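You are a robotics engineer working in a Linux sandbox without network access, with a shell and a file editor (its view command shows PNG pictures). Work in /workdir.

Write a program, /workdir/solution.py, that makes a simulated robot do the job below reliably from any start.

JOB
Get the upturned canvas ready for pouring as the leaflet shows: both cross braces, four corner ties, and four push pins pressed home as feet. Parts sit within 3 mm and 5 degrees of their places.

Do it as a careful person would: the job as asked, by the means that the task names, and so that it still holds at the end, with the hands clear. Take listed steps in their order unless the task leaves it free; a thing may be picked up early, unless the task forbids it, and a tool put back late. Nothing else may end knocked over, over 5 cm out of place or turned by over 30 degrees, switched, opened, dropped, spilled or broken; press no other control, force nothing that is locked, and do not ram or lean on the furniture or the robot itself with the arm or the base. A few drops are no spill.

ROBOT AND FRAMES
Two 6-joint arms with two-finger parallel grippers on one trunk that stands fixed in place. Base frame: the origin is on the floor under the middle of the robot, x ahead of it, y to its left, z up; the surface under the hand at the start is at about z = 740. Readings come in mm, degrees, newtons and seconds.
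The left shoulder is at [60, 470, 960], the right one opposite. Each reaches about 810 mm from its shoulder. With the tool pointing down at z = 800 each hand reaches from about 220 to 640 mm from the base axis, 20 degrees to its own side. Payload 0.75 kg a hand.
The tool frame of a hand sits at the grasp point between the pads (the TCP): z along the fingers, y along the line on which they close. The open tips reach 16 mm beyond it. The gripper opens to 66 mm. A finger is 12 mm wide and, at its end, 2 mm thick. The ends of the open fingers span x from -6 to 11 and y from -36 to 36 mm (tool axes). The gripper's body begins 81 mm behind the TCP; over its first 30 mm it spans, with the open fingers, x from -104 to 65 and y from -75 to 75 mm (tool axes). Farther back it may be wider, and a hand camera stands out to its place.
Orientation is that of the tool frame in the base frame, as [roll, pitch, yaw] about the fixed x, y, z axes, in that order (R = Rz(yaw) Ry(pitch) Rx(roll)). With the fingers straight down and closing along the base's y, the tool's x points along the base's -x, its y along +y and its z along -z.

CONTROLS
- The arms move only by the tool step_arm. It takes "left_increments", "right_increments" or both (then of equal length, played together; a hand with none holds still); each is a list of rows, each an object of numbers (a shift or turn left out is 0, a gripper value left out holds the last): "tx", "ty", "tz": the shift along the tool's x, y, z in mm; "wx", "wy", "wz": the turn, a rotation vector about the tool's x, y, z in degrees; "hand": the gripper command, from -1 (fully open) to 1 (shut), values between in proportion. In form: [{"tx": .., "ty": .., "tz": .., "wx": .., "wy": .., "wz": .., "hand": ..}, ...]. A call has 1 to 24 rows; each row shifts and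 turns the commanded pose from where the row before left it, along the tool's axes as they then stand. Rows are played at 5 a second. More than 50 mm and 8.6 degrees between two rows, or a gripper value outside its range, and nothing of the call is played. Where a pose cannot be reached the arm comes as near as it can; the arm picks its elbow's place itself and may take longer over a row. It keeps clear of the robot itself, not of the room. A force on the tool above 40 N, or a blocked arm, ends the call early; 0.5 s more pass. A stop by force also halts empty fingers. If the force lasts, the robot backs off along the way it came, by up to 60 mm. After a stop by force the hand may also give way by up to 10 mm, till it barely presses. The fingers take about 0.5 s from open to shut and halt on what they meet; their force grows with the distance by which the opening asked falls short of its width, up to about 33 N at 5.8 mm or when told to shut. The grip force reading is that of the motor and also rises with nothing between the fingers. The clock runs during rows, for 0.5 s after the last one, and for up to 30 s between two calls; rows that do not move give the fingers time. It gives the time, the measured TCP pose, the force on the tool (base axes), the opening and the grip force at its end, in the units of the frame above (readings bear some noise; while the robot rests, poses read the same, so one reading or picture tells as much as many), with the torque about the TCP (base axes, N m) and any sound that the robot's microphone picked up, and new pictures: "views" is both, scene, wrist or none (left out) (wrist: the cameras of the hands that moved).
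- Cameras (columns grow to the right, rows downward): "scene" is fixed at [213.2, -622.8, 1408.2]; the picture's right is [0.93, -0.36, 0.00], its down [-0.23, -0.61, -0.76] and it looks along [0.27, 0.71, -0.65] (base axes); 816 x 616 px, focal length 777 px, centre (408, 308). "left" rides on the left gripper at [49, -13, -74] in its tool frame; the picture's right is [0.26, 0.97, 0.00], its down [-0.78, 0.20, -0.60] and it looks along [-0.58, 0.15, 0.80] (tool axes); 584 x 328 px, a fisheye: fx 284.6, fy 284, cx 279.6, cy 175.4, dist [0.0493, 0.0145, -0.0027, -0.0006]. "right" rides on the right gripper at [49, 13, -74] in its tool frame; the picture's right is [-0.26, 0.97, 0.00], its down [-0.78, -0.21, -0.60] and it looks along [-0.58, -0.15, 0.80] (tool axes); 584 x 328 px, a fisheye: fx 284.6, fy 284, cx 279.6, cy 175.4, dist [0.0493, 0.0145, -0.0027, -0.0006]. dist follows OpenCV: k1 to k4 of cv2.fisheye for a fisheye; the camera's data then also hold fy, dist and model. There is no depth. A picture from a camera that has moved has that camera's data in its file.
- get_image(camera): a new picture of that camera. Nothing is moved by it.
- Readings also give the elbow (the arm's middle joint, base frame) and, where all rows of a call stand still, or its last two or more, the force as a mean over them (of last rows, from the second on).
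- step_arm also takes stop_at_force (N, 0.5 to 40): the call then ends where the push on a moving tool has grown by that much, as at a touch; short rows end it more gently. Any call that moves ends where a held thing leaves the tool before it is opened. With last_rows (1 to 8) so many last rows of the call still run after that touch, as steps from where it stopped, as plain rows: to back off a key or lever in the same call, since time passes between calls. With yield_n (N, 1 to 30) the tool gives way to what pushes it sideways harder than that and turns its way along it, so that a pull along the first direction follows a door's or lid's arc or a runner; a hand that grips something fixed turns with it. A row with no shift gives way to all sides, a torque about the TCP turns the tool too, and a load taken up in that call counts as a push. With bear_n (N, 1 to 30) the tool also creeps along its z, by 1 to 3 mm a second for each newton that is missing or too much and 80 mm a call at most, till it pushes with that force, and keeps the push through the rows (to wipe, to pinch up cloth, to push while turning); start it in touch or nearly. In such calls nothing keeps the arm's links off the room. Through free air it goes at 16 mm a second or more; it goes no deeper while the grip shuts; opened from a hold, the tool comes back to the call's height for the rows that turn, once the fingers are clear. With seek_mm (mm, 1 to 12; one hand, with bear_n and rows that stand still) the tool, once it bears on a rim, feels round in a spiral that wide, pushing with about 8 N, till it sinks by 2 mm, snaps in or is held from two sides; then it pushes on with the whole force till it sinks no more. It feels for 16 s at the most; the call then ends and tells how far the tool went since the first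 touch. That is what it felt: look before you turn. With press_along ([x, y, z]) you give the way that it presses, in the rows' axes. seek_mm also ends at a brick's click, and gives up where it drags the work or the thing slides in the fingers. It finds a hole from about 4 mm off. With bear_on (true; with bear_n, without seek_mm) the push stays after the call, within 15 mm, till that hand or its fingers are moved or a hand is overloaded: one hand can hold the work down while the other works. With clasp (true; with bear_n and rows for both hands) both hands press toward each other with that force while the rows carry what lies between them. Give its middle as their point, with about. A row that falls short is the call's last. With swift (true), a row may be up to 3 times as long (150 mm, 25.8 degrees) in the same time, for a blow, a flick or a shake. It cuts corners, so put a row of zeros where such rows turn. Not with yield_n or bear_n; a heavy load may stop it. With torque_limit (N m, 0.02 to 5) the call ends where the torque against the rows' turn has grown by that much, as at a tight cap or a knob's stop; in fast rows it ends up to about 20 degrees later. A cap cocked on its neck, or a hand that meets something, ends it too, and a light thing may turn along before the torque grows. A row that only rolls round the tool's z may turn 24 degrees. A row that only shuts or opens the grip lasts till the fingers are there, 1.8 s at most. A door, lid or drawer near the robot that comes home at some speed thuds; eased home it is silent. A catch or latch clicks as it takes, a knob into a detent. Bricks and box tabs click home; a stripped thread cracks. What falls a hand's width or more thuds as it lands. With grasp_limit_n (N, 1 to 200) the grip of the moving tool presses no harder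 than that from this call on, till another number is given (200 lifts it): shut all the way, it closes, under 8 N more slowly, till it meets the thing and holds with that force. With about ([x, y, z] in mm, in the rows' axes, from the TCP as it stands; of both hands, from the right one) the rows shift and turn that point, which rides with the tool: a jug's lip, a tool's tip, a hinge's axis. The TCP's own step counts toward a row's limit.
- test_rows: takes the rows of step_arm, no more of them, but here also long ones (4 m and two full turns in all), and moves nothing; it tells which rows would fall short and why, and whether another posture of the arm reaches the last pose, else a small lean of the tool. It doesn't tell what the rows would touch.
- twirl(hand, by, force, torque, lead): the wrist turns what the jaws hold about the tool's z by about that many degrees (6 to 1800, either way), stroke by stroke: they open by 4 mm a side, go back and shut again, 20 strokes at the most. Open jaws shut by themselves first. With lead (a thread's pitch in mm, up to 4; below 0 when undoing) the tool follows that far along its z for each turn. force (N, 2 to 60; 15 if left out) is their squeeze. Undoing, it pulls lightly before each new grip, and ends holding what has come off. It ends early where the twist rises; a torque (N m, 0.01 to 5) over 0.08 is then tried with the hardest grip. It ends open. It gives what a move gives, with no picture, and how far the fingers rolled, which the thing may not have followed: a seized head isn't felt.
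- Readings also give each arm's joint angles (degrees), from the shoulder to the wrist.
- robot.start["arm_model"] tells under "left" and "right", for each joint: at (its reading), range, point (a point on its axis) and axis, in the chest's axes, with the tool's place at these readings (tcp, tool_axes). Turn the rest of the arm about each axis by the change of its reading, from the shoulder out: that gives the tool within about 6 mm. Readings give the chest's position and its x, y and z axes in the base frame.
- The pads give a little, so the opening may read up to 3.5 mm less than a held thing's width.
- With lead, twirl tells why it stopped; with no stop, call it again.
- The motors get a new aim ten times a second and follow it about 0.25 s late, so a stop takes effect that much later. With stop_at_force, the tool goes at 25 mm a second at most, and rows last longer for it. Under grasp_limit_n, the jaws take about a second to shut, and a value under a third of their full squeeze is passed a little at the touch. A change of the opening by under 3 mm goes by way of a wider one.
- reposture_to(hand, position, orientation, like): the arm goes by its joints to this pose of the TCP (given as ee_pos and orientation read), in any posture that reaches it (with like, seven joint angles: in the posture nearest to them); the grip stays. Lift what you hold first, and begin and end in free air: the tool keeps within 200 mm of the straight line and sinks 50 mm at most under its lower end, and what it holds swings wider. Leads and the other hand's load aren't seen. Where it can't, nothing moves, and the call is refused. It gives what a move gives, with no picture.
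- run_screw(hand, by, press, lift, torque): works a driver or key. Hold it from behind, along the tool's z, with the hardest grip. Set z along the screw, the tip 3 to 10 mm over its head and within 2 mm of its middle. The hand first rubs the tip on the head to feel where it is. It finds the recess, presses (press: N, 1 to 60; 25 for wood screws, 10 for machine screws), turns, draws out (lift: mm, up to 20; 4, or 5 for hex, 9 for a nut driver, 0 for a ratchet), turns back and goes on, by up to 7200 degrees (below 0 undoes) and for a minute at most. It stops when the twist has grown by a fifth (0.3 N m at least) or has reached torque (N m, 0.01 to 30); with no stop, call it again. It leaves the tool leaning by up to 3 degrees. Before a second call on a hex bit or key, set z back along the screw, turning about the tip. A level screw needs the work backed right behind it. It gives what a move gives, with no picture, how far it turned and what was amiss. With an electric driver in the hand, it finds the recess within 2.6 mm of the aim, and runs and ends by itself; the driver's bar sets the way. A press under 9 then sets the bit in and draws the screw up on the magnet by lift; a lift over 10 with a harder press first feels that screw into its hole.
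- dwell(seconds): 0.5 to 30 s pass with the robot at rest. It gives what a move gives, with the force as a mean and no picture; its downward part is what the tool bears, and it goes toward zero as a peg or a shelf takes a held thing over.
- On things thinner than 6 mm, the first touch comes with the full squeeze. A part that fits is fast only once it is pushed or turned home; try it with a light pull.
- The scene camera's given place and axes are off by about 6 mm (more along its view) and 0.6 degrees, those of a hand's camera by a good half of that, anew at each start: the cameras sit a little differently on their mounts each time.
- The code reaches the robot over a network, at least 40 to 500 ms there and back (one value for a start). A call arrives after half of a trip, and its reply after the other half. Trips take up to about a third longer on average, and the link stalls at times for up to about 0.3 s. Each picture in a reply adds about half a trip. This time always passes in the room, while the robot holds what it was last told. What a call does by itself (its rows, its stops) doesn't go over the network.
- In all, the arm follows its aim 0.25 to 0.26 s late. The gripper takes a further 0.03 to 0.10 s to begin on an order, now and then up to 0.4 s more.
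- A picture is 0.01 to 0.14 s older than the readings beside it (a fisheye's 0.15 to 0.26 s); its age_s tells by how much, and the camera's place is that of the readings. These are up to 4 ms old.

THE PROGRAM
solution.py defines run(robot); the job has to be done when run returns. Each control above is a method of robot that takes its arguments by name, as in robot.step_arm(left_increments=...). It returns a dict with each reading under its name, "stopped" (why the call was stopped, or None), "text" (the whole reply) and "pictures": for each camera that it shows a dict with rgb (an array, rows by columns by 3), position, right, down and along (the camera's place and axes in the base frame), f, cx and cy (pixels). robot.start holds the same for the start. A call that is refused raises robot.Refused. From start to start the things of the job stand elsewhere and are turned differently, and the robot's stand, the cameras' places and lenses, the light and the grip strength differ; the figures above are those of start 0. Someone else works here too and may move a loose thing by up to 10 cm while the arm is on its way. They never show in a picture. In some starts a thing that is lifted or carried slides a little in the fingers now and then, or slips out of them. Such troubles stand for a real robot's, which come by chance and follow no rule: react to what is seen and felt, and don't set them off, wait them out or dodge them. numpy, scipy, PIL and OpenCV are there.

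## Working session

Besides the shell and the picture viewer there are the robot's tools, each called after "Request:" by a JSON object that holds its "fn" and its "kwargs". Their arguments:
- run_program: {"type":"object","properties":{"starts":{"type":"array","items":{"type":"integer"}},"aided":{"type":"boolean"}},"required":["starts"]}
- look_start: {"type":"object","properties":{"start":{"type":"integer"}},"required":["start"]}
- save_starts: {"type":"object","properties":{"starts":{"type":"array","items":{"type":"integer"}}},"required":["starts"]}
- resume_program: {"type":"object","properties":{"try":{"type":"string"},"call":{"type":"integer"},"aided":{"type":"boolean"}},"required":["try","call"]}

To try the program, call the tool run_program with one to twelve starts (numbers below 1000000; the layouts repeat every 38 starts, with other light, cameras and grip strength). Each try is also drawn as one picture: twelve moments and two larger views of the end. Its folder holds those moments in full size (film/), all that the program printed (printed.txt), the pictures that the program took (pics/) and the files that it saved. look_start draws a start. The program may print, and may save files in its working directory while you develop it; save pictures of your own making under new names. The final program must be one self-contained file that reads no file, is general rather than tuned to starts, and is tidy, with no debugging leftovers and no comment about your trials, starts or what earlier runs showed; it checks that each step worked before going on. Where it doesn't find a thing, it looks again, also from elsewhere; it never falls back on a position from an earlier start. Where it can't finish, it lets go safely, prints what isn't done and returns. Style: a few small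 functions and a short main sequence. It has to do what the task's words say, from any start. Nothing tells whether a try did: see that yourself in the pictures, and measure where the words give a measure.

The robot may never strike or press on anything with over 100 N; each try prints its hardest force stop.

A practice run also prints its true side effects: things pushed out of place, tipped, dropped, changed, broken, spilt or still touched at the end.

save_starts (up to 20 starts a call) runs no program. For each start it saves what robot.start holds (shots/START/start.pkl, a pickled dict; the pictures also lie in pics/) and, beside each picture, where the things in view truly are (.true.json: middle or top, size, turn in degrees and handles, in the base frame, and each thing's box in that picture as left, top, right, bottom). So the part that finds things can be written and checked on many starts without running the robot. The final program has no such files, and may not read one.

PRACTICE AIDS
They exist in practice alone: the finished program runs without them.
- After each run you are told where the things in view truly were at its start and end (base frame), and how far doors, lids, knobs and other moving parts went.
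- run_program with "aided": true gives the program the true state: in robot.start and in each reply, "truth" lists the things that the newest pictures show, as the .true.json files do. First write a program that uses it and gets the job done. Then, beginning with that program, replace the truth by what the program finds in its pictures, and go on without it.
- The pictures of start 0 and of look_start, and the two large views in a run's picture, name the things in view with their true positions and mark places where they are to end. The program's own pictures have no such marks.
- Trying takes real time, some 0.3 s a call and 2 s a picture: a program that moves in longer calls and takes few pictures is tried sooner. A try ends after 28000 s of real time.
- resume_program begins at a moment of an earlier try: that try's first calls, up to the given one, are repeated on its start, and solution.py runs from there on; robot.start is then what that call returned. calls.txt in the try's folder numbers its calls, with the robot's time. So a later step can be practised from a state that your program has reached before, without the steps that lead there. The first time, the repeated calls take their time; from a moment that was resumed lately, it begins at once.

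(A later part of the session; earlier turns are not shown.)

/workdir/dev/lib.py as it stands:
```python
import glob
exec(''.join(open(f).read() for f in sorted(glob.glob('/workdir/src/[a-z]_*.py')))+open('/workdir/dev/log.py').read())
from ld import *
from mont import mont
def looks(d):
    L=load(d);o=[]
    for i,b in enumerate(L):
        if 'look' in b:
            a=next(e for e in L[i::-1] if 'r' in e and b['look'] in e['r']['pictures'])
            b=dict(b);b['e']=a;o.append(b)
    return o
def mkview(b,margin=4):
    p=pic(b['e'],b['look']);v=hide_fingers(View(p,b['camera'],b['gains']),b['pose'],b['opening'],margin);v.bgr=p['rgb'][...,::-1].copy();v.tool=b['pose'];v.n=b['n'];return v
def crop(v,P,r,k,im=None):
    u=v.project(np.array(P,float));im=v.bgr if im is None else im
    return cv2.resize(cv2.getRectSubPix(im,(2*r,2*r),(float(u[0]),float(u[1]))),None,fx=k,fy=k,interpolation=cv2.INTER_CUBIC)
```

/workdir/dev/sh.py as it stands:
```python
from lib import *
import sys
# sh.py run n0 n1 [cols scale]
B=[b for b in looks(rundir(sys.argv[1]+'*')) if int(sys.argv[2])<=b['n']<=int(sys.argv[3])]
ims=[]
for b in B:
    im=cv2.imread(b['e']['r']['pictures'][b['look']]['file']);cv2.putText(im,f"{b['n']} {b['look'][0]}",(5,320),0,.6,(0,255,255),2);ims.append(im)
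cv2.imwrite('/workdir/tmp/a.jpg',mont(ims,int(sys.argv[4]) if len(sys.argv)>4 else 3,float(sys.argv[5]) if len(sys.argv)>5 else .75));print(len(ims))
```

Request:
{"fn": "run_program", "kwargs": {"starts": [1,10,22,23,33,34], "aided": true}}

```text
start 1: the program ran to its end; ended at 120 s after 58 calls; force stops 0; side effects: none; picture: runs/017_start1/film.png
truly, at the start (base frame, mm): upturned canvas middle [485.0, -48.0, 759.0], turned -90.0 degrees; cross brace middle [485.0, 98.0, 751.0], turned -180.0 degrees; cross brace middle [485.0, 146.0, 751.0], turned -180.0 degrees; corner tie middle [407.0, -246.0, 750.0], turned -87.0 degrees; corner tie middle [450.0, -221.0, 750.0], turned 81.0 degrees; corner tie middle [511.0, -246.0, 750.0], turned -89.0 degrees; corner tie middle [346.0, -225.0, 749.0], turned -81.0 degrees; red push pin middle [347.0, 42.0, 752.0], turned -57.0 degrees; red push pin middle [323.0, 97.0, 749.0], turned 31.0 degrees; red push pin middle [374.0, 112.0, 755.0], turned -173.0 degrees; red push pin middle [362.0, 160.0, 755.0], turned -176.0 degrees; prep board middle [485.0, -48.0, 748.0], turned -90.0 degrees; yellow t-shirt middle [462.0, 330.0, 763.0], its own corners (two of the hem, then the upper outer ends) [[371.0, 339.0, 742.0], [420.0, 261.0, 755.0], [487.0, 229.0, 751.0], [460.0, 437.0, 741.0]], the middle of its top edge [553.0, 266.0, 754.0], 24% lying open; purple t-shirt middle [449.0, -447.0, 761.0], its own corners (two of the hem, then the upper outer ends) [[406.0, -455.0, 745.0], [392.0, -428.0, 742.0], [435.0, -492.0, 741.0], [392.0, -374.0, 741.0]], the middle of its top edge [488.0, -458.0, 746.0], 27% lying open
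truly, at the end (base frame, mm): upturned canvas middle [485.0, -48.0, 759.0], turned -90.0 degrees; cross brace middle [485.0, 98.0, 751.0], turned -180.0 degrees; cross brace middle [485.0, 146.0, 751.0], turned -180.0 degrees; corner tie middle [450.0, -221.0, 750.0], turned 81.0 degrees; corner tie middle [511.0, -246.0, 750.0], turned -89.0 degrees; prep board middle [485.0, -48.0, 748.0], turned -90.0 degrees; leaflet middle [742.0, 1.0, 873.0], turned -90.0 degrees; yellow t-shirt middle [462.0, 330.0, 763.0], its own corners (two of the hem, then the upper outer ends) [[371.0, 339.0, 742.0], [420.0, 261.0, 755.0], [487.0, 229.0, 751.0], [460.0, 437.0, 741.0]], the middle of its top edge [553.0, 266.0, 754.0], 24% lying open; folded teal t-shirt middle [700.0, -429.0, 770.0], turned -89.0 degrees; folded teal t-shirt middle [706.0, -424.0, 750.0], turned -91.0 degrees; purple t-shirt middle [449.0, -447.0, 761.0], its own corners (two of the hem, then the upper outer ends) [[406.0, -455.0, 745.0], [392.0, -428.0, 742.0], [435.0, -492.0, 741.0], [392.0, -374.0, 741.0]], the middle of its top edge [488.0, -458.0, 746.0], 27% lying open

start 10: the program ran to its end; ended at 110 s after 54 calls; force stops 0; side effects: none; picture: runs/017_start10/film.png
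truly, at the start (base frame, mm): upturned canvas middle [435.0, 2.0, 759.0], turned -90.0 degrees; cross brace middle [435.0, 148.0, 751.0], turned -180.0 degrees; cross brace middle [435.0, 196.0, 751.0], turned -180.0 degrees; corner tie middle [324.0, -216.0, 750.0], turned -93.0 degrees; corner tie middle [409.0, -196.0, 750.0], turned -92.0 degrees; corner tie middle [461.0, -196.0, 750.0], turned -89.0 degrees; corner tie middle [513.0, -196.0, 750.0], turned -94.0 degrees; red push pin middle [297.0, 25.0, 752.0], turned -43.0 degrees; red push pin middle [327.0, 131.0, 755.0], turned 42.0 degrees; red push pin middle [604.0, 318.0, 749.0], turned -63.0 degrees; red push pin middle [583.0, 193.0, 749.0], turned -64.0 degrees; prep board middle [435.0, 2.0, 748.0], turned -90.0 degrees; yellow t-shirt middle [412.0, 380.0, 763.0], its own corners (two of the hem, then the upper outer ends) [[321.0, 389.0, 742.0], [370.0, 311.0, 755.0], [437.0, 279.0, 751.0], [410.0, 487.0, 741.0]], the middle of its top edge [503.0, 316.0, 754.0], 24% lying open; purple t-shirt middle [399.0, -397.0, 761.0], its own corners (two of the hem, then the upper outer ends) [[356.0, -405.0, 745.0], [342.0, -378.0, 742.0], [385.0, -442.0, 741.0], [342.0, -324.0, 741.0]], the middle of its top edge [438.0, -408.0, 746.0], 27% lying open; leaflet middle [693.0, 2.0, 873.0], turned -90.0 degrees
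truly, at the end (base frame, mm): upturned canvas middle [435.0, 2.0, 759.0], turned -90.0 degrees; cross brace middle [435.0, 148.0, 751.0], turned -180.0 degrees; cross brace middle [435.0, 196.0, 751.0], turned -180.0 degrees; corner tie middle [324.0, -216.0, 750.0], turned -93.0 degrees; corner tie middle [409.0, -196.0, 750.0], turned -92.0 degrees; corner tie middle [461.0, -196.0, 750.0], turned -89.0 degrees; corner tie middle [513.0, -196.0, 750.0], turned -94.0 degrees; red push pin middle [604.0, 318.0, 749.0], turned -63.0 degrees; red push pin middle [583.0, 193.0, 749.0], turned -64.0 degrees; prep board middle [435.0, 2.0, 748.0], turned -90.0 degrees; leaflet middle [693.0, 2.0, 873.0], turned -90.0 degrees; yellow t-shirt middle [412.0, 380.0, 763.0], its own corners (two of the hem, then the upper outer ends) [[321.0, 389.0, 742.0], [370.0, 311.0, 755.0], [437.0, 279.0, 751.0], [410.0, 487.0, 741.0]], the middle of its top edge [503.0, 316.0, 754.0], 24% lying open; folded teal t-shirt middle [650.0, -379.0, 770.0], turned -89.0 degrees; folded teal t-shirt middle [656.0, -374.0, 750.0], turned -91.0 degrees; purple t-shirt middle [399.0, -397.0, 761.0], its own corners (two of the hem, then the upper outer ends) [[356.0, -405.0, 745.0], [342.0, -378.0, 742.0], [385.0, -442.0, 741.0], [342.0, -324.0, 741.0]], the middle of its top edge [438.0, -408.0, 746.0], 27% lying open

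start 22: the program ran to its end; ended at 126 s after 58 calls; force stops 0; side effects: none; picture: runs/017_start22/film.png
truly, at the start (base frame, mm): upturned canvas middle [385.0, -48.0, 759.0], turned -90.0 degrees; cross brace middle [385.0, 98.0, 751.0], turned 180.0 degrees; cross brace middle [385.0, 146.0, 751.0], turned 180.0 degrees; corner tie middle [273.0, -229.0, 750.0], turned 129.0 degrees; corner tie middle [359.0, -246.0, 750.0], turned -92.0 degrees; corner tie middle [403.0, -241.0, 750.0], turned 81.0 degrees; corner tie middle [463.0, -246.0, 750.0], turned -94.0 degrees; red push pin middle [533.0, 154.0, 749.0], turned 158.0 degrees; red push pin middle [578.0, 251.0, 749.0], turned 52.0 degrees; red push pin middle [509.0, 260.0, 749.0], turned -99.0 degrees; red push pin middle [501.0, 243.0, 749.0], turned -106.0 degrees; prep board middle [385.0, -48.0, 748.0], turned -90.0 degrees; yellow t-shirt middle [362.0, 330.0, 763.0], its own corners (two of the hem, then the upper outer ends) [[271.0, 339.0, 742.0], [320.0, 261.0, 755.0], [387.0, 229.0, 751.0], [360.0, 437.0, 741.0]], the middle of its top edge [453.0, 266.0, 754.0], 24% lying open; leaflet middle [643.0, -48.0, 873.0], turned -90.0 degrees; purple t-shirt middle [349.0, -447.0, 761.0], its own corners (two of the hem, then the upper outer ends) [[306.0, -455.0, 745.0], [292.0, -428.0, 742.0], [335.0, -492.0, 741.0], [292.0, -374.0, 741.0]], the middle of its top edge [388.0, -458.0, 746.0], 27% lying open
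truly, at the end (base frame, mm): upturned canvas middle [385.0, -48.0, 759.0], turned -90.0 degrees; cross brace middle [385.0, 98.0, 751.0], turned 180.0 degrees; cross brace middle [385.0, 146.0, 751.0], turned 180.0 degrees; corner tie middle [273.0, -229.0, 750.0], turned 129.0 degrees; corner tie middle [359.0, -246.0, 750.0], turned -92.0 degrees; corner tie middle [403.0, -241.0, 750.0], turned 81.0 degrees; corner tie middle [463.0, -246.0, 750.0], turned -94.0 degrees; red push pin middle [533.0, 154.0, 749.0], turned 158.0 degrees; red push pin middle [578.0, 251.0, 749.0], turned 52.0 degrees; red push pin middle [509.0, 260.0, 749.0], turned -99.0 degrees; red push pin middle [501.0, 243.0, 749.0], turned -106.0 degrees; prep board middle [385.0, -48.0, 748.0], turned -90.0 degrees; leaflet middle [643.0, -48.0, 873.0], turned -90.0 degrees; yellow t-shirt middle [362.0, 330.0, 763.0], its own corners (two of the hem, then the upper outer ends) [[271.0, 339.0, 742.0], [320.0, 261.0, 755.0], [387.0, 229.0, 751.0], [360.0, 437.0, 741.0]], the middle of its top edge [453.0, 266.0, 754.0], 24% lying open; folded teal t-shirt middle [600.0, -429.0, 770.0], turned -89.0 degrees; folded teal t-shirt middle [606.0, -424.0, 750.0], turned -91.0 degrees

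start 23: the program ran to its end; ended at 124 s after 58 calls; force stops 0; side effects: none; picture: runs/017_start23/film.png
truly, at the start (base frame, mm): upturned canvas middle [519.0, -40.0, 759.0], turned 1.0 degrees; cross brace middle [485.0, 98.0, 751.0], turned -180.0 degrees; cross brace middle [485.0, 146.0, 751.0], turned -180.0 degrees; corner tie middle [388.0, -188.0, 750.0], turned -7.0 degrees; corner tie middle [351.0, -94.0, 750.0], turned -88.0 degrees; corner tie middle [511.0, -246.0, 750.0], turned -89.0 degrees; corner tie middle [380.0, -267.0, 750.0], turned -107.0 degrees; red push pin middle [332.0, 122.0, 749.0], turned 70.0 degrees; red push pin middle [459.0, 196.0, 767.0], turned 90.0 degrees; red push pin middle [629.0, 146.0, 749.0], turned -3.0 degrees; red push pin middle [598.0, 287.0, 749.0], turned -80.0 degrees; yellow t-shirt middle [462.0, 330.0, 763.0], its own corners (two of the hem, then the upper outer ends) [[371.0, 339.0, 742.0], [420.0, 261.0, 755.0], [487.0, 229.0, 751.0], [460.0, 437.0, 741.0]], the middle of its top edge [553.0, 266.0, 754.0], 24% lying open; prep board middle [485.0, -48.0, 748.0], turned -90.0 degrees; purple t-shirt middle [449.0, -447.0, 761.0], its own corners (two of the hem, then the upper outer ends) [[406.0, -455.0, 745.0], [392.0, -428.0, 742.0], [435.0, -492.0, 741.0], [392.0, -374.0, 741.0]], the middle of its top edge [488.0, -458.0, 746.0], 27% lying open
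truly, at the end (base frame, mm): upturned canvas middle [519.0, -40.0, 759.0], turned 1.0 degrees; cross brace middle [485.0, 98.0, 751.0], turned -180.0 degrees; cross brace middle [485.0, 146.0, 751.0], turned -180.0 degrees; corner tie middle [388.0, -188.0, 750.0], turned -7.0 degrees; corner tie middle [351.0, -94.0, 750.0], turned -88.0 degrees; corner tie middle [511.0, -246.0, 750.0], turned -89.0 degrees; corner tie middle [380.0, -267.0, 750.0], turned -107.0 degrees; red push pin middle [332.0, 122.0, 749.0], turned 70.0 degrees; red push pin middle [459.0, 196.0, 767.0], turned 90.0 degrees; red push pin middle [629.0, 146.0, 749.0], turned -3.0 degrees; red push pin middle [598.0, 287.0, 749.0], turned -80.0 degrees; leaflet middle [743.0, -48.0, 873.0], turned -90.0 degrees; prep board middle [485.0, -48.0, 748.0], turned -90.0 degrees; yellow t-shirt middle [462.0, 330.0, 763.0], its own corners (two of the hem, then the upper outer ends) [[371.0, 339.0, 742.0], [420.0, 261.0, 755.0], [487.0, 229.0, 751.0], [460.0, 437.0, 741.0]], the middle of its top edge [553.0, 266.0, 754.0], 24% lying open; folded teal t-shirt middle [700.0, -429.0, 770.0], turned -89.0 degrees; folded teal t-shirt middle [706.0, -424.0, 750.0], turned -91.0 degrees

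start 33: the program ran to its end; ended at 142 s after 58 calls; force stops 0; side effects: none; picture: runs/017_start33/film.png
truly, at the start (base frame, mm): upturned canvas middle [435.0, 2.0, 759.0], turned -90.0 degrees; cross brace middle [411.0, 161.0, 751.0], turned 0.0 degrees; cross brace middle [435.0, 196.0, 751.0], turned 180.0 degrees; corner tie middle [357.0, -196.0, 750.0], turned -87.0 degrees; corner tie middle [409.0, -196.0, 750.0], turned -92.0 degrees; corner tie middle [461.0, -196.0, 750.0], turned -89.0 degrees; corner tie middle [531.0, -192.0, 750.0], turned -67.0 degrees; red push pin middle [288.0, 183.0, 749.0], turned 110.0 degrees; red push pin middle [409.0, 246.0, 767.0], turned 90.0 degrees; red push pin middle [324.0, 240.0, 758.0], turned -25.0 degrees; red push pin middle [586.0, 123.0, 753.0], turned -73.0 degrees; prep board middle [435.0, 2.0, 748.0], turned -90.0 degrees; yellow t-shirt middle [412.0, 380.0, 763.0], its own corners (two of the hem, then the upper outer ends) [[321.0, 389.0, 742.0], [370.0, 311.0, 755.0], [437.0, 279.0, 751.0], [410.0, 487.0, 741.0]], the middle of its top edge [503.0, 316.0, 754.0], 24% lying open; leaflet middle [693.0, 2.0, 873.0], turned -90.0 degrees; purple t-shirt middle [399.0, -397.0, 761.0], its own corners (two of the hem, then the upper outer ends) [[356.0, -405.0, 745.0], [342.0, -378.0, 742.0], [385.0, -442.0, 741.0], [342.0, -324.0, 741.0]], the middle of its top edge [438.0, -408.0, 746.0], 27% lying open
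truly, at the end (base frame, mm): upturned canvas middle [435.0, 2.0, 759.0], turned -90.0 degrees; cross brace middle [411.0, 161.0, 751.0], turned 0.0 degrees; cross brace middle [435.0, 196.0, 751.0], turned 180.0 degrees; corner tie middle [357.0, -196.0, 750.0], turned -87.0 degrees; corner tie middle [409.0, -196.0, 750.0], turned -92.0 degrees; corner tie middle [461.0, -196.0, 750.0], turned -89.0 degrees; corner tie middle [531.0, -192.0, 750.0], turned -67.0 degrees; red push pin middle [288.0, 183.0, 749.0], turned 110.0 degrees; red push pin middle [409.0, 246.0, 767.0], turned 90.0 degrees; red push pin middle [324.0, 240.0, 758.0], turned -25.0 degrees; red push pin middle [586.0, 123.0, 753.0], turned -73.0 degrees; prep board middle [435.0, 2.0, 748.0], turned -90.0 degrees; leaflet middle [693.0, 2.0, 873.0], turned -90.0 degrees; yellow t-shirt middle [412.0, 380.0, 763.0], its own corners (two of the hem, then the upper outer ends) [[321.0, 389.0, 742.0], [370.0, 311.0, 755.0], [437.0, 279.0, 751.0], [410.0, 487.0, 741.0]], the middle of its top edge [503.0, 316.0, 754.0], 24% lying open; folded teal t-shirt middle [650.0, -379.0, 770.0], turned -89.0 degrees; folded teal t-shirt middle [656.0, -374.0, 750.0], turned -91.0 degrees

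start 34: the program ran to its end; ended at 131 s after 54 calls; force stops 0; side effects: none; picture: runs/017_start34/film.png
truly, at the start (base frame, mm): upturned canvas middle [435.0, 102.0, 759.0], turned -90.0 degrees; cross brace middle [435.0, 248.0, 751.0], turned 180.0 degrees; cross brace middle [435.0, 296.0, 751.0], turned 180.0 degrees; corner tie middle [357.0, -96.0, 750.0], turned -87.0 degrees; corner tie middle [409.0, -96.0, 750.0], turned -92.0 degrees; corner tie middle [461.0, -96.0, 750.0], turned -89.0 degrees; corner tie middle [513.0, -96.0, 750.0], turned -94.0 degrees; red push pin middle [612.0, 467.0, 749.0], turned -81.0 degrees; red push pin middle [277.0, 243.0, 749.0], turned 131.0 degrees; red push pin middle [281.0, 329.0, 749.0], turned -12.0 degrees; red push pin middle [562.0, 132.0, 759.0], turned -65.0 degrees; purple t-shirt middle [399.0, -297.0, 761.0], its own corners (two of the hem, then the upper outer ends) [[356.0, -305.0, 745.0], [342.0, -278.0, 742.0], [385.0, -342.0, 741.0], [342.0, -224.0, 741.0]], the middle of its top edge [438.0, -308.0, 746.0], 27% lying open; yellow t-shirt middle [412.0, 480.0, 763.0], its own corners (two of the hem, then the upper outer ends) [[321.0, 489.0, 742.0], [370.0, 411.0, 755.0], [437.0, 379.0, 751.0], [410.0, 587.0, 741.0]], the middle of its top edge [503.0, 416.0, 754.0], 24% lying open; prep board middle [435.0, 102.0, 748.0], turned -90.0 degrees; folded teal t-shirt middle [650.0, -279.0, 770.0], turned -89.0 degrees; leaflet middle [698.0, 82.0, 873.0], turned -91.0 degrees
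truly, at the end (base frame, mm): upturned canvas middle [435.0, 102.0, 759.0], turned -90.0 degrees; cross brace middle [435.0, 248.0, 751.0], turned 180.0 degrees; cross brace middle [435.0, 296.0, 751.0], turned 180.0 degrees; corner tie middle [357.0, -96.0, 750.0], turned -87.0 degrees; corner tie middle [409.0, -96.0, 750.0], turned -92.0 degrees; corner tie middle [461.0, -96.0, 750.0], turned -89.0 degrees; corner tie middle [513.0, -96.0, 750.0], turned -94.0 degrees; red push pin middle [612.0, 467.0, 749.0], turned -81.0 degrees; red push pin middle [277.0, 243.0, 749.0], turned 131.0 degrees; red push pin middle [281.0, 329.0, 749.0], turned -12.0 degrees; red push pin middle [562.0, 132.0, 759.0], turned -65.0 degrees; prep board middle [435.0, 102.0, 748.0], turned -90.0 degrees; leaflet middle [698.0, 82.0, 873.0], turned -91.0 degrees; yellow t-shirt middle [412.0, 480.0, 763.0], its own corners (two of the hem, then the upper outer ends) [[321.0, 489.0, 742.0], [370.0, 411.0, 755.0], [437.0, 379.0, 751.0], [410.0, 587.0, 741.0]], the middle of its top edge [503.0, 416.0, 754.0], 24% lying open; purple t-shirt middle [399.0, -297.0, 761.0], its own corners (two of the hem, then the upper outer ends) [[356.0, -305.0, 745.0], [342.0, -278.0, 742.0], [385.0, -342.0, 741.0], [342.0, -224.0, 741.0]], the middle of its top edge [438.0, -308.0, 746.0], 27% lying open; folded teal t-shirt middle [650.0, -279.0, 770.0], turned -89.0 degrees
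```

```bash
cd /workdir; for d in runs/017*; do echo $d; grep -E ' cal |skip|inf|!!' $d/dbg.txt | sed 's/  */ /g'; done; cd dev; python3 sh.py 017_start23 41 999 3 .75
```

```text
runs/017_start1
38 84s cal [489.37 -47.64 764. 0. 0. 0.26] 2.12 18
runs/017_start10
7 11s skip (40, -10, -155, 190) [-45.35 26.41 104.41 -54.84 14.21 -96.77]
13 23s skip (40, 10, 150, 210) [-58.19 22.3 107.74 52.65 13.24 93.62]
34 74s cal [431.2 4. 764. 0. 0. 0.49] 1.3 16
runs/017_start22
38 87s cal [385.67 -45.95 764. 0. 0. 0.53] 3.51 18
runs/017_start23
38 86s cal [522.5 -32.6 764. 0. 0. 1.48] 2.03 18
runs/017_start33
38 97s cal [436.93 3.89 764. 0. 0. 0.26] 1.59 18
runs/017_start34
7 14s skip (40, -10, -155, 190) [-37.38 17.3 120.8 -74.97 14.91 -68.46]
13 28s skip (40, 10, 150, 210) [-53.08 13.35 123.35 75.25 15.98 73.92]
34 86s cal [436.65 99.53 764. 0. 0. -0.53] 1.95 16
9
```

```bash
cd /workdir && wc -l src/* dev/*.py && cat build.sh d.sh && cat src/a_geo.py src/b_view.py
```

```text
  106 src/a_geo.py
  191 src/b_view.py
  129 src/c_parts.py
  143 src/d_arm.py
  132 src/e_bench.py
   63 src/f_cal.py
   24 dev/c1.py
   28 dev/c2.py
   28 dev/e1.py
   35 dev/e10.py
   11 dev/e11.py
   29 dev/e2.py
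   23 dev/e3.py
   13 dev/e4.py
   19 dev/e5.py
   21 dev/e6.py
   45 dev/e7.py
   24 dev/e8.py
   23 dev/e9.py
   11 dev/i1.py
   75 dev/kin.py
   16 dev/lay.py
   17 dev/ld.py
   16 dev/lib.py
   44 dev/log.py
   12 dev/mont.py
   27 dev/p1.py
   14 dev/plot.py
    8 dev/sh.py
   13 dev/show2.py
    9 dev/st.py
   20 dev/tq.py
   89 dev/v0.py
   45 dev/x.py
 1503 total
#!/bin/sh
# usage: build.sh dev/eN.py   (experiment)
cd /workdir && cat src/[a-y]_*.py dev/log.py "$@" > solution.py && python3 -m py_compile solution.py && wc -l solution.py
#!/bin/sh
# dbg of newest (or given) run
d=$(ls -d /workdir/runs/${1:-}* | tail -1); sed 's/  */ /g;s/\[ /[/g;s/ \]/]/g;s/\([^0-9]\)0\./\1./g' $d/dbg.txt
"""Get an upturned canvas ready for pouring: two cross braces, four corner ties, four push pins.

Lengths are in mm and angles in degrees. A pose is a 4x4 matrix, in the base frame unless said otherwise.
"""
import copy
import functools
import itertools
from dataclasses import dataclass

import cv2
import numpy as np
from scipy.optimize import least_squares
from scipy.spatial.transform import Rotation

# ---------------------------------------------------------------- poses

UP = np.array([0., 0., 1.])
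DOWN = np.diag([-1., 1., -1.])  # tool axes with the fingers straight down


def rot(axis, degrees):
    c, s = np.cos(np.radians(degrees)), np.sin(np.radians(degrees))
    if axis == 'x':
        return np.array([[1, 0, 0], [0, c, -s], [0, s, c]])
    if axis == 'y':
        return np.array([[c, 0, s], [0, 1, 0], [-s, 0, c]])
    return np.array([[c, -s, 0], [s, c, 0], [0, 0, 1]])


def frame(axes=np.eye(3), at=(0, 0, 0)):
    pose = np.eye(4)
    pose[:3, :3], pose[:3, 3] = axes, at
    return pose


def shift(x=0., y=0., z=0.):
    return frame(at=(x, y, z))


def flat(x, y, z, yaw):
    return frame(rot('z', yaw), (x, y, z))


def yaw_of(pose):
    return np.degrees(np.arctan2(pose[1, 0], pose[0, 0]))


def inv(pose):
    return frame(pose[:3, :3].T, -pose[:3, :3].T @ pose[:3, 3])


def apply(pose, points):
    return np.asarray(points, float) @ pose[:3, :3].T + pose[:3, 3]


def twist(six):
    """The pose with this shift and rotation vector."""
    return frame(cv2.Rodrigues(np.radians(np.asarray(six[3:], float)))[0], six[:3])


def untwist(pose):
    return np.r_[pose[:3, 3], Rotation.from_matrix(pose[:3, :3]).as_rotvec(degrees=True)]


def norm(vectors):
    return np.linalg.norm(vectors, axis=-1)


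def unit(vectors):
    return vectors / (norm(vectors)[..., None] + 1e-12)


def angle(a, b):
    return np.degrees(np.arccos(np.clip(unit(a) @ unit(b), -1, 1)))


# ---------------------------------------------------------------- arm kinematics

SIDES = {'left': 1, 'right': -1}
UPPER_ARM, FOREARM, WRIST_TO_TCP, ELBOW_OFFSET = 305.94, 300., 199.7, 11.31


def shoulder(side):
    return np.array([60., 470. * side, 960.])


def forward(side, q):
    base = rot('z', q[0])
    forearm = base @ rot('y', q[1] + q[2] - 90)
    wrist = shoulder(side) + base @ rot('y', q[1] + ELBOW_OFFSET)[:, 2] * UPPER_ARM + forearm[:, 0] * FOREARM
    axes = forearm @ rot('x', q[3]) @ rot('y', q[4] + 90) @ rot('z', q[5])
    return frame(axes, wrist + axes[:, 2] * WRIST_TO_TCP)


def inverse(side, pose):
    """Joint angles for a pose; one that is out of reach gives a straight elbow."""
    reach = pose[:3, 3] - WRIST_TO_TCP * pose[:3, 2] - shoulder(side)
    length = np.clip(norm(reach), 50, UPPER_ARM + FOREARM - .1)
    rise = np.degrees(np.arccos((UPPER_ARM ** 2 + length ** 2 - FOREARM ** 2) / (2 * UPPER_ARM * length)))
    bend = np.degrees(np.arccos((length ** 2 - UPPER_ARM ** 2 - FOREARM ** 2) / (2 * UPPER_ARM * FOREARM)))
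    q = [np.degrees(np.arctan2(reach[1], reach[0])), angle(reach, UP) - rise - ELBOW_OFFSET, bend + ELBOW_OFFSET]
    m = (rot('z', q[0]) @ rot('y', q[1] + q[2] - 90)).T @ pose[:3, :3] @ rot('y', -90)
    wrist = np.arctan2(m[1, 0], -m[2, 0]), np.arccos(np.clip(m[0, 0], -1, 1)), np.arctan2(m[0, 1], m[0, 2])
    return np.array([*q, *np.degrees(wrist)])


# ---------------------------------------------------------------- pictures

PAD_X, TIP_Z = 2.5, 16.  # middle of a finger's end in the tool frame
# Sections through a finger: z, half width, distance of the inner and the outer face from the tip's pad.
FINGER = np.array([[16, 4.5, 0, 2], [-36, 24.5, 2.6, 24], [-45, 28, 3, 27], [-54, 24, 3.5, 27], [-70, 22, 8, 27]])


def finger_corners(opening):
    """Corners of the sections of both fingers in the tool frame."""
    return np.array([[[[PAD_X + sx * half, sy * (opening / 2 + y), z] for sx in (-1, 1) for y in (inner, outer)]
                      for z, half, inner, outer in FINGER] for sy in (-1, 1)])


def camera_pose(picture):
    u, _, v = np.linalg.svd(np.array([picture['right'], picture['down'], picture['along']]).T)
    return frame(u @ v, picture['position'])


def white_balance(rgb):
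    """Channel gains that make the greyish parts of a picture grey."""
    pixels = rgb[::3, ::3].reshape(-1, 3).astype(float)
    high, low = pixels.max(1), pixels.min(1)
    grey = pixels[(low > 70) & (high < 245) & (low > .8 * high)]
    return 1 / np.median(grey / grey.mean(1, keepdims=True), 0) if len(grey) > 50 else np.ones(3)


def sample(image, uv):
    uv = np.atleast_2d(uv).astype('f4')
    values = cv2.remap(image, uv if uv.ndim == 3 else uv[None], None, cv2.INTER_LINEAR)
    return values if uv.ndim == 3 else values[0]


class View:
    """A picture of a hand camera, with the camera's pose and a mask of the pixels that nothing known hides."""

    def __init__(self, picture, camera, gains):
        self.camera = camera
        self.focal, self.centre = np.array([picture['f'], picture['fy']]), np.array([picture['cx'], picture['cy']])
        self.lens = np.r_[np.asarray(picture['dist'])[::-1], 1]
        r, g, b = cv2.split(cv2.GaussianBlur((picture['rgb'] * gains).astype('f4'), (0, 0), .7))
        self.colour = np.dstack([r + g + b + 30, r - g, g - b])
        self.light = self.colour[..., 0]
        self.red, self.yellow = (r - g) / self.light, (g - b) / self.light
        self.clear = np.ones(r.shape, 'f4')

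    def project(self, points):
        p = apply(inv(self.camera), points)
        r = norm(p[..., :2]) + 1e-9
        t = np.arctan2(r, p[..., 2])
        return p[..., :2] * (t * np.polyval(self.lens, np.minimum(t * t, 2.2)) / r)[..., None] * self.focal + self.centre

    def rays(self, uv):
        d = (uv - self.centre) / self.focal
        t = r = norm(d)[..., None] + 1e-9
        for _ in range(8):
            t = r / np.polyval(self.lens, t * t)
        return np.concatenate([d / r * np.sin(t), np.cos(t)], -1) @ self.camera[:3, :3].T

    def sees(self, points):
        return sample(self.clear, self.project(points)) > .99

    def plan(self, image, pose, half_x, half_y, step):
        """The image as it lies on the x-y plane of a pose."""
        x, y = np.meshgrid(np.arange(-half_x, half_x + .01, step), np.arange(-half_y, half_y + .01, step))
        return sample((image * self.clear).astype('f4'), self.project(apply(pose, np.dstack([x, y, 0 * x]))))

    def without(self, solids, margin=3):
        """This view with convex solids, each given by its corners, masked out."""
        hidden = np.zeros(self.clear.shape, 'u1')
        for corners in solids:
            a, b = np.triu_indices(len(corners), 1)
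            outline = self.project(np.linspace(corners[a], corners[b], 5).reshape(-1, 3))
            cv2.fillConvexPoly(hidden, cv2.convexHull(outline.round().astype('i4')), 1)
        view = copy.copy(self)
        view.clear = self.clear * (1 - cv2.dilate(hidden, disc(margin)))
        return view


def disc(radius):
    return cv2.getStructuringElement(cv2.MORPH_ELLIPSE, (2 * int(radius) + 1,) * 2)


# ---------------------------------------------------------------- fitting edges to a picture
# A row of edges holds a point, the edge's direction, the way across it, and how light, red and yellow change that way.

ANY, DARKER, LESS_RED, PALER = (0, 0, 0), (-1, 0, 0), (0, -6, 0), (0, -5, -5)


def line_edges(a, b, across, change, step=3):
    a, b = np.array(a, float), np.array(b, float)
    n = max(1, round(norm(b - a) / step))
    return [[*(a + (b - a) * (i + .5) / n), *unit(b - a), *across, *change] for i in range(n)]


def arc_edges(centre, radius, angles, change):
    return [[*(centre + radius * rot('z', a)[:, 0]), *rot('z', a)[:, 1], *rot('z', a)[:, 0], *change] for a in angles]


def turned_edges(edges, angles):
    edges = np.array(edges)
    return np.vstack([np.hstack([(edges[:, :9].reshape(-1, 3) @ rot('z', a).T).reshape(-1, 9), edges[:, 9:]])
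                      for a in angles])


def find_edges(view, pose, edges, reach):
    """Search across each edge. Gives the pixels found, the normals, the distances (nan: none) and which are in view."""
    points = edges[:, :3]
    uv, ahead, beside = (view.project(apply(pose, points + .1 * d)) for d in (0, edges[:, 3:6], edges[:, 6:9]))
    along = unit(ahead - uv)
    normal = along[:, ::-1] * [1, -1]
    normal *= np.sign(((beside - uv) * normal).sum(1))[:, None]
    steps = np.arange(-reach - 1.5, reach + 1.6, .5)
    track = uv[:, None] + normal[:, None] * steps[:, None]
    colour = sum(sample(view.colour, track + k * along[:, None]) for k in (-1.5, 0, 1.5))
    clear = sample(view.clear, track) > .99
    change = (colour[:, 4:] - colour[:, :-4]) / (colour[..., 0].max(1)[:, None, None] + 1)
    score = np.where(edges[:, 9:].any(1)[:, None], (change * edges[:, None, 9:]).sum(2), norm(change * [1, 4, 4]))
    score *= clear[:, 4:] & clear[:, :-4]
    steps = steps[2:-2]
    best = np.argmax((score * np.exp(-.5 * (steps / reach) ** 2))[:, 1:-1], 1) + 1
    before, peak, after = (score[np.arange(len(best)), best + k] for k in (-1, 0, 1))
    offset = steps[best] + .25 * (before - after) / np.minimum(before - 2 * peak + after, -1e-6)
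    seen = clear[:, len(steps) // 2 + 2]
    offset[~(seen & (peak > .1) & (peak >= np.maximum(before, after)) & (np.minimum(before, after) > 0))] = np.nan
    return uv + normal * offset[:, None], normal, offset, seen


@dataclass
class Fit:
    pose: np.ndarray
    information: np.ndarray
    matched: int
    share: float


def fit_edges(view, edges_at, guess, spread, reaches=(8, 5, 3, 2, 2)):
    """The pose near a guess, which is off by about spread along and about its own axes, that fits the picture."""
    pose, prior = guess, np.diag(1 / np.square(spread))
    information = np.zeros((6, 6))
    for reach in reaches:
        edges = edges_at(view, pose)
        found, normal, offset, _ = find_edges(view, pose, edges, reach)
        ok = np.isfinite(offset)
        for width in np.maximum(.5, reach / np.array([3, 4.5, 6])) if ok.any() else ():
            moved = np.array([apply(pose @ nudge, edges[ok, :3]) for nudge in NUDGES])
            misses = ((view.project(moved) - found[ok]) * normal[ok]).sum(2)
            slopes = (misses[1:] - misses[0]) * 1e3
            weighted = slopes / (width + misses[0] ** 2 / width) ** 2
            information = weighted @ slopes.T
            pull = weighted @ misses[0] + prior @ untwist(inv(guess) @ pose)
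            pose = pose @ twist(-np.linalg.solve(information + prior, pull))
    _, _, offset, seen = find_edges(view, pose, edges_at(view, pose), 2)
    matched = int((np.abs(offset) < 1.2).sum())
    return Fit(pose, information, matched, matched / max(seen.sum(), 20))


NUDGES = [twist(d) for d in np.vstack([np.zeros(6), np.eye(6) * 1e-3])]

# ---------------------------------------------------------------- the canvas

TABLE, BOARD, FRAME_TOP = 740., 746., 764.  # heights
CANVAS_HALF, WOOD_OUTER, WOOD_INNER, NOTCH_END, NOTCH_HALF = 110.3, 101., 73.9, 89.85, 10.2
HOLE, PEG = 92., 40.  # pilot holes lie at (HOLE, HOLE) and pegs at (HOLE, PEG), mirrored all round
CANVAS_EDGES = turned_edges(
    line_edges((CANVAS_HALF, -106, 0), (CANVAS_HALF, 106, 0), (1, 0, 0), DARKER, 8)
    + line_edges((WOOD_OUTER, -98, 0), (WOOD_OUTER, 98, 0), (1, 0, 0), PALER)
    + line_edges((NOTCH_END, -8, 0), (NOTCH_END, 8, 0), (1, 0, 0), ANY)
    + [edge for s in (-1, 1) for edge in
       line_edges((WOOD_INNER, 13 * s, 0), (WOOD_INNER, 71 * s, 0), (1, 0, 0), ANY)
       + line_edges((76, NOTCH_HALF * s, 0), (88, NOTCH_HALF * s, 0), (0, 1, 0), ANY)], (0, 90, 180, 270))


def fit_canvas(view, guess, spread, reaches=(8, 5, 3, 2, 2)):
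    return fit_edges(view, lambda *_: CANVAS_EDGES, guess, spread, reaches)


def spot_canvas(view, near, span, yaws):
    """A rough pose: where the ring of pale wood lies, within span of a pose."""
    x, y = np.meshgrid(*[np.arange(-120, 121, 4)] * 2)
    out = np.maximum(abs(x), abs(y))
    ring = ((out > WOOD_INNER) & (out < WOOD_OUTER)).astype('f4')
    wood = np.exp(-((view.red - .06) / .05) ** 2 - ((view.yellow - .11) / .05) ** 2) - .2
    found = []
    for yaw in yaws:
        plane = near @ frame(rot('z', yaw))
        match = cv2.matchTemplate(view.plan(wood, plane, 120 + span, 120 + span, 4), ring - ring.mean(), cv2.TM_CCORR)
        _, score, _, (col, row) = cv2.minMaxLoc(match)
        found.append((score, plane @ shift(4 * col - span, 4 * row - span)))
    return max(found, key=lambda item: item[0])[1]
```

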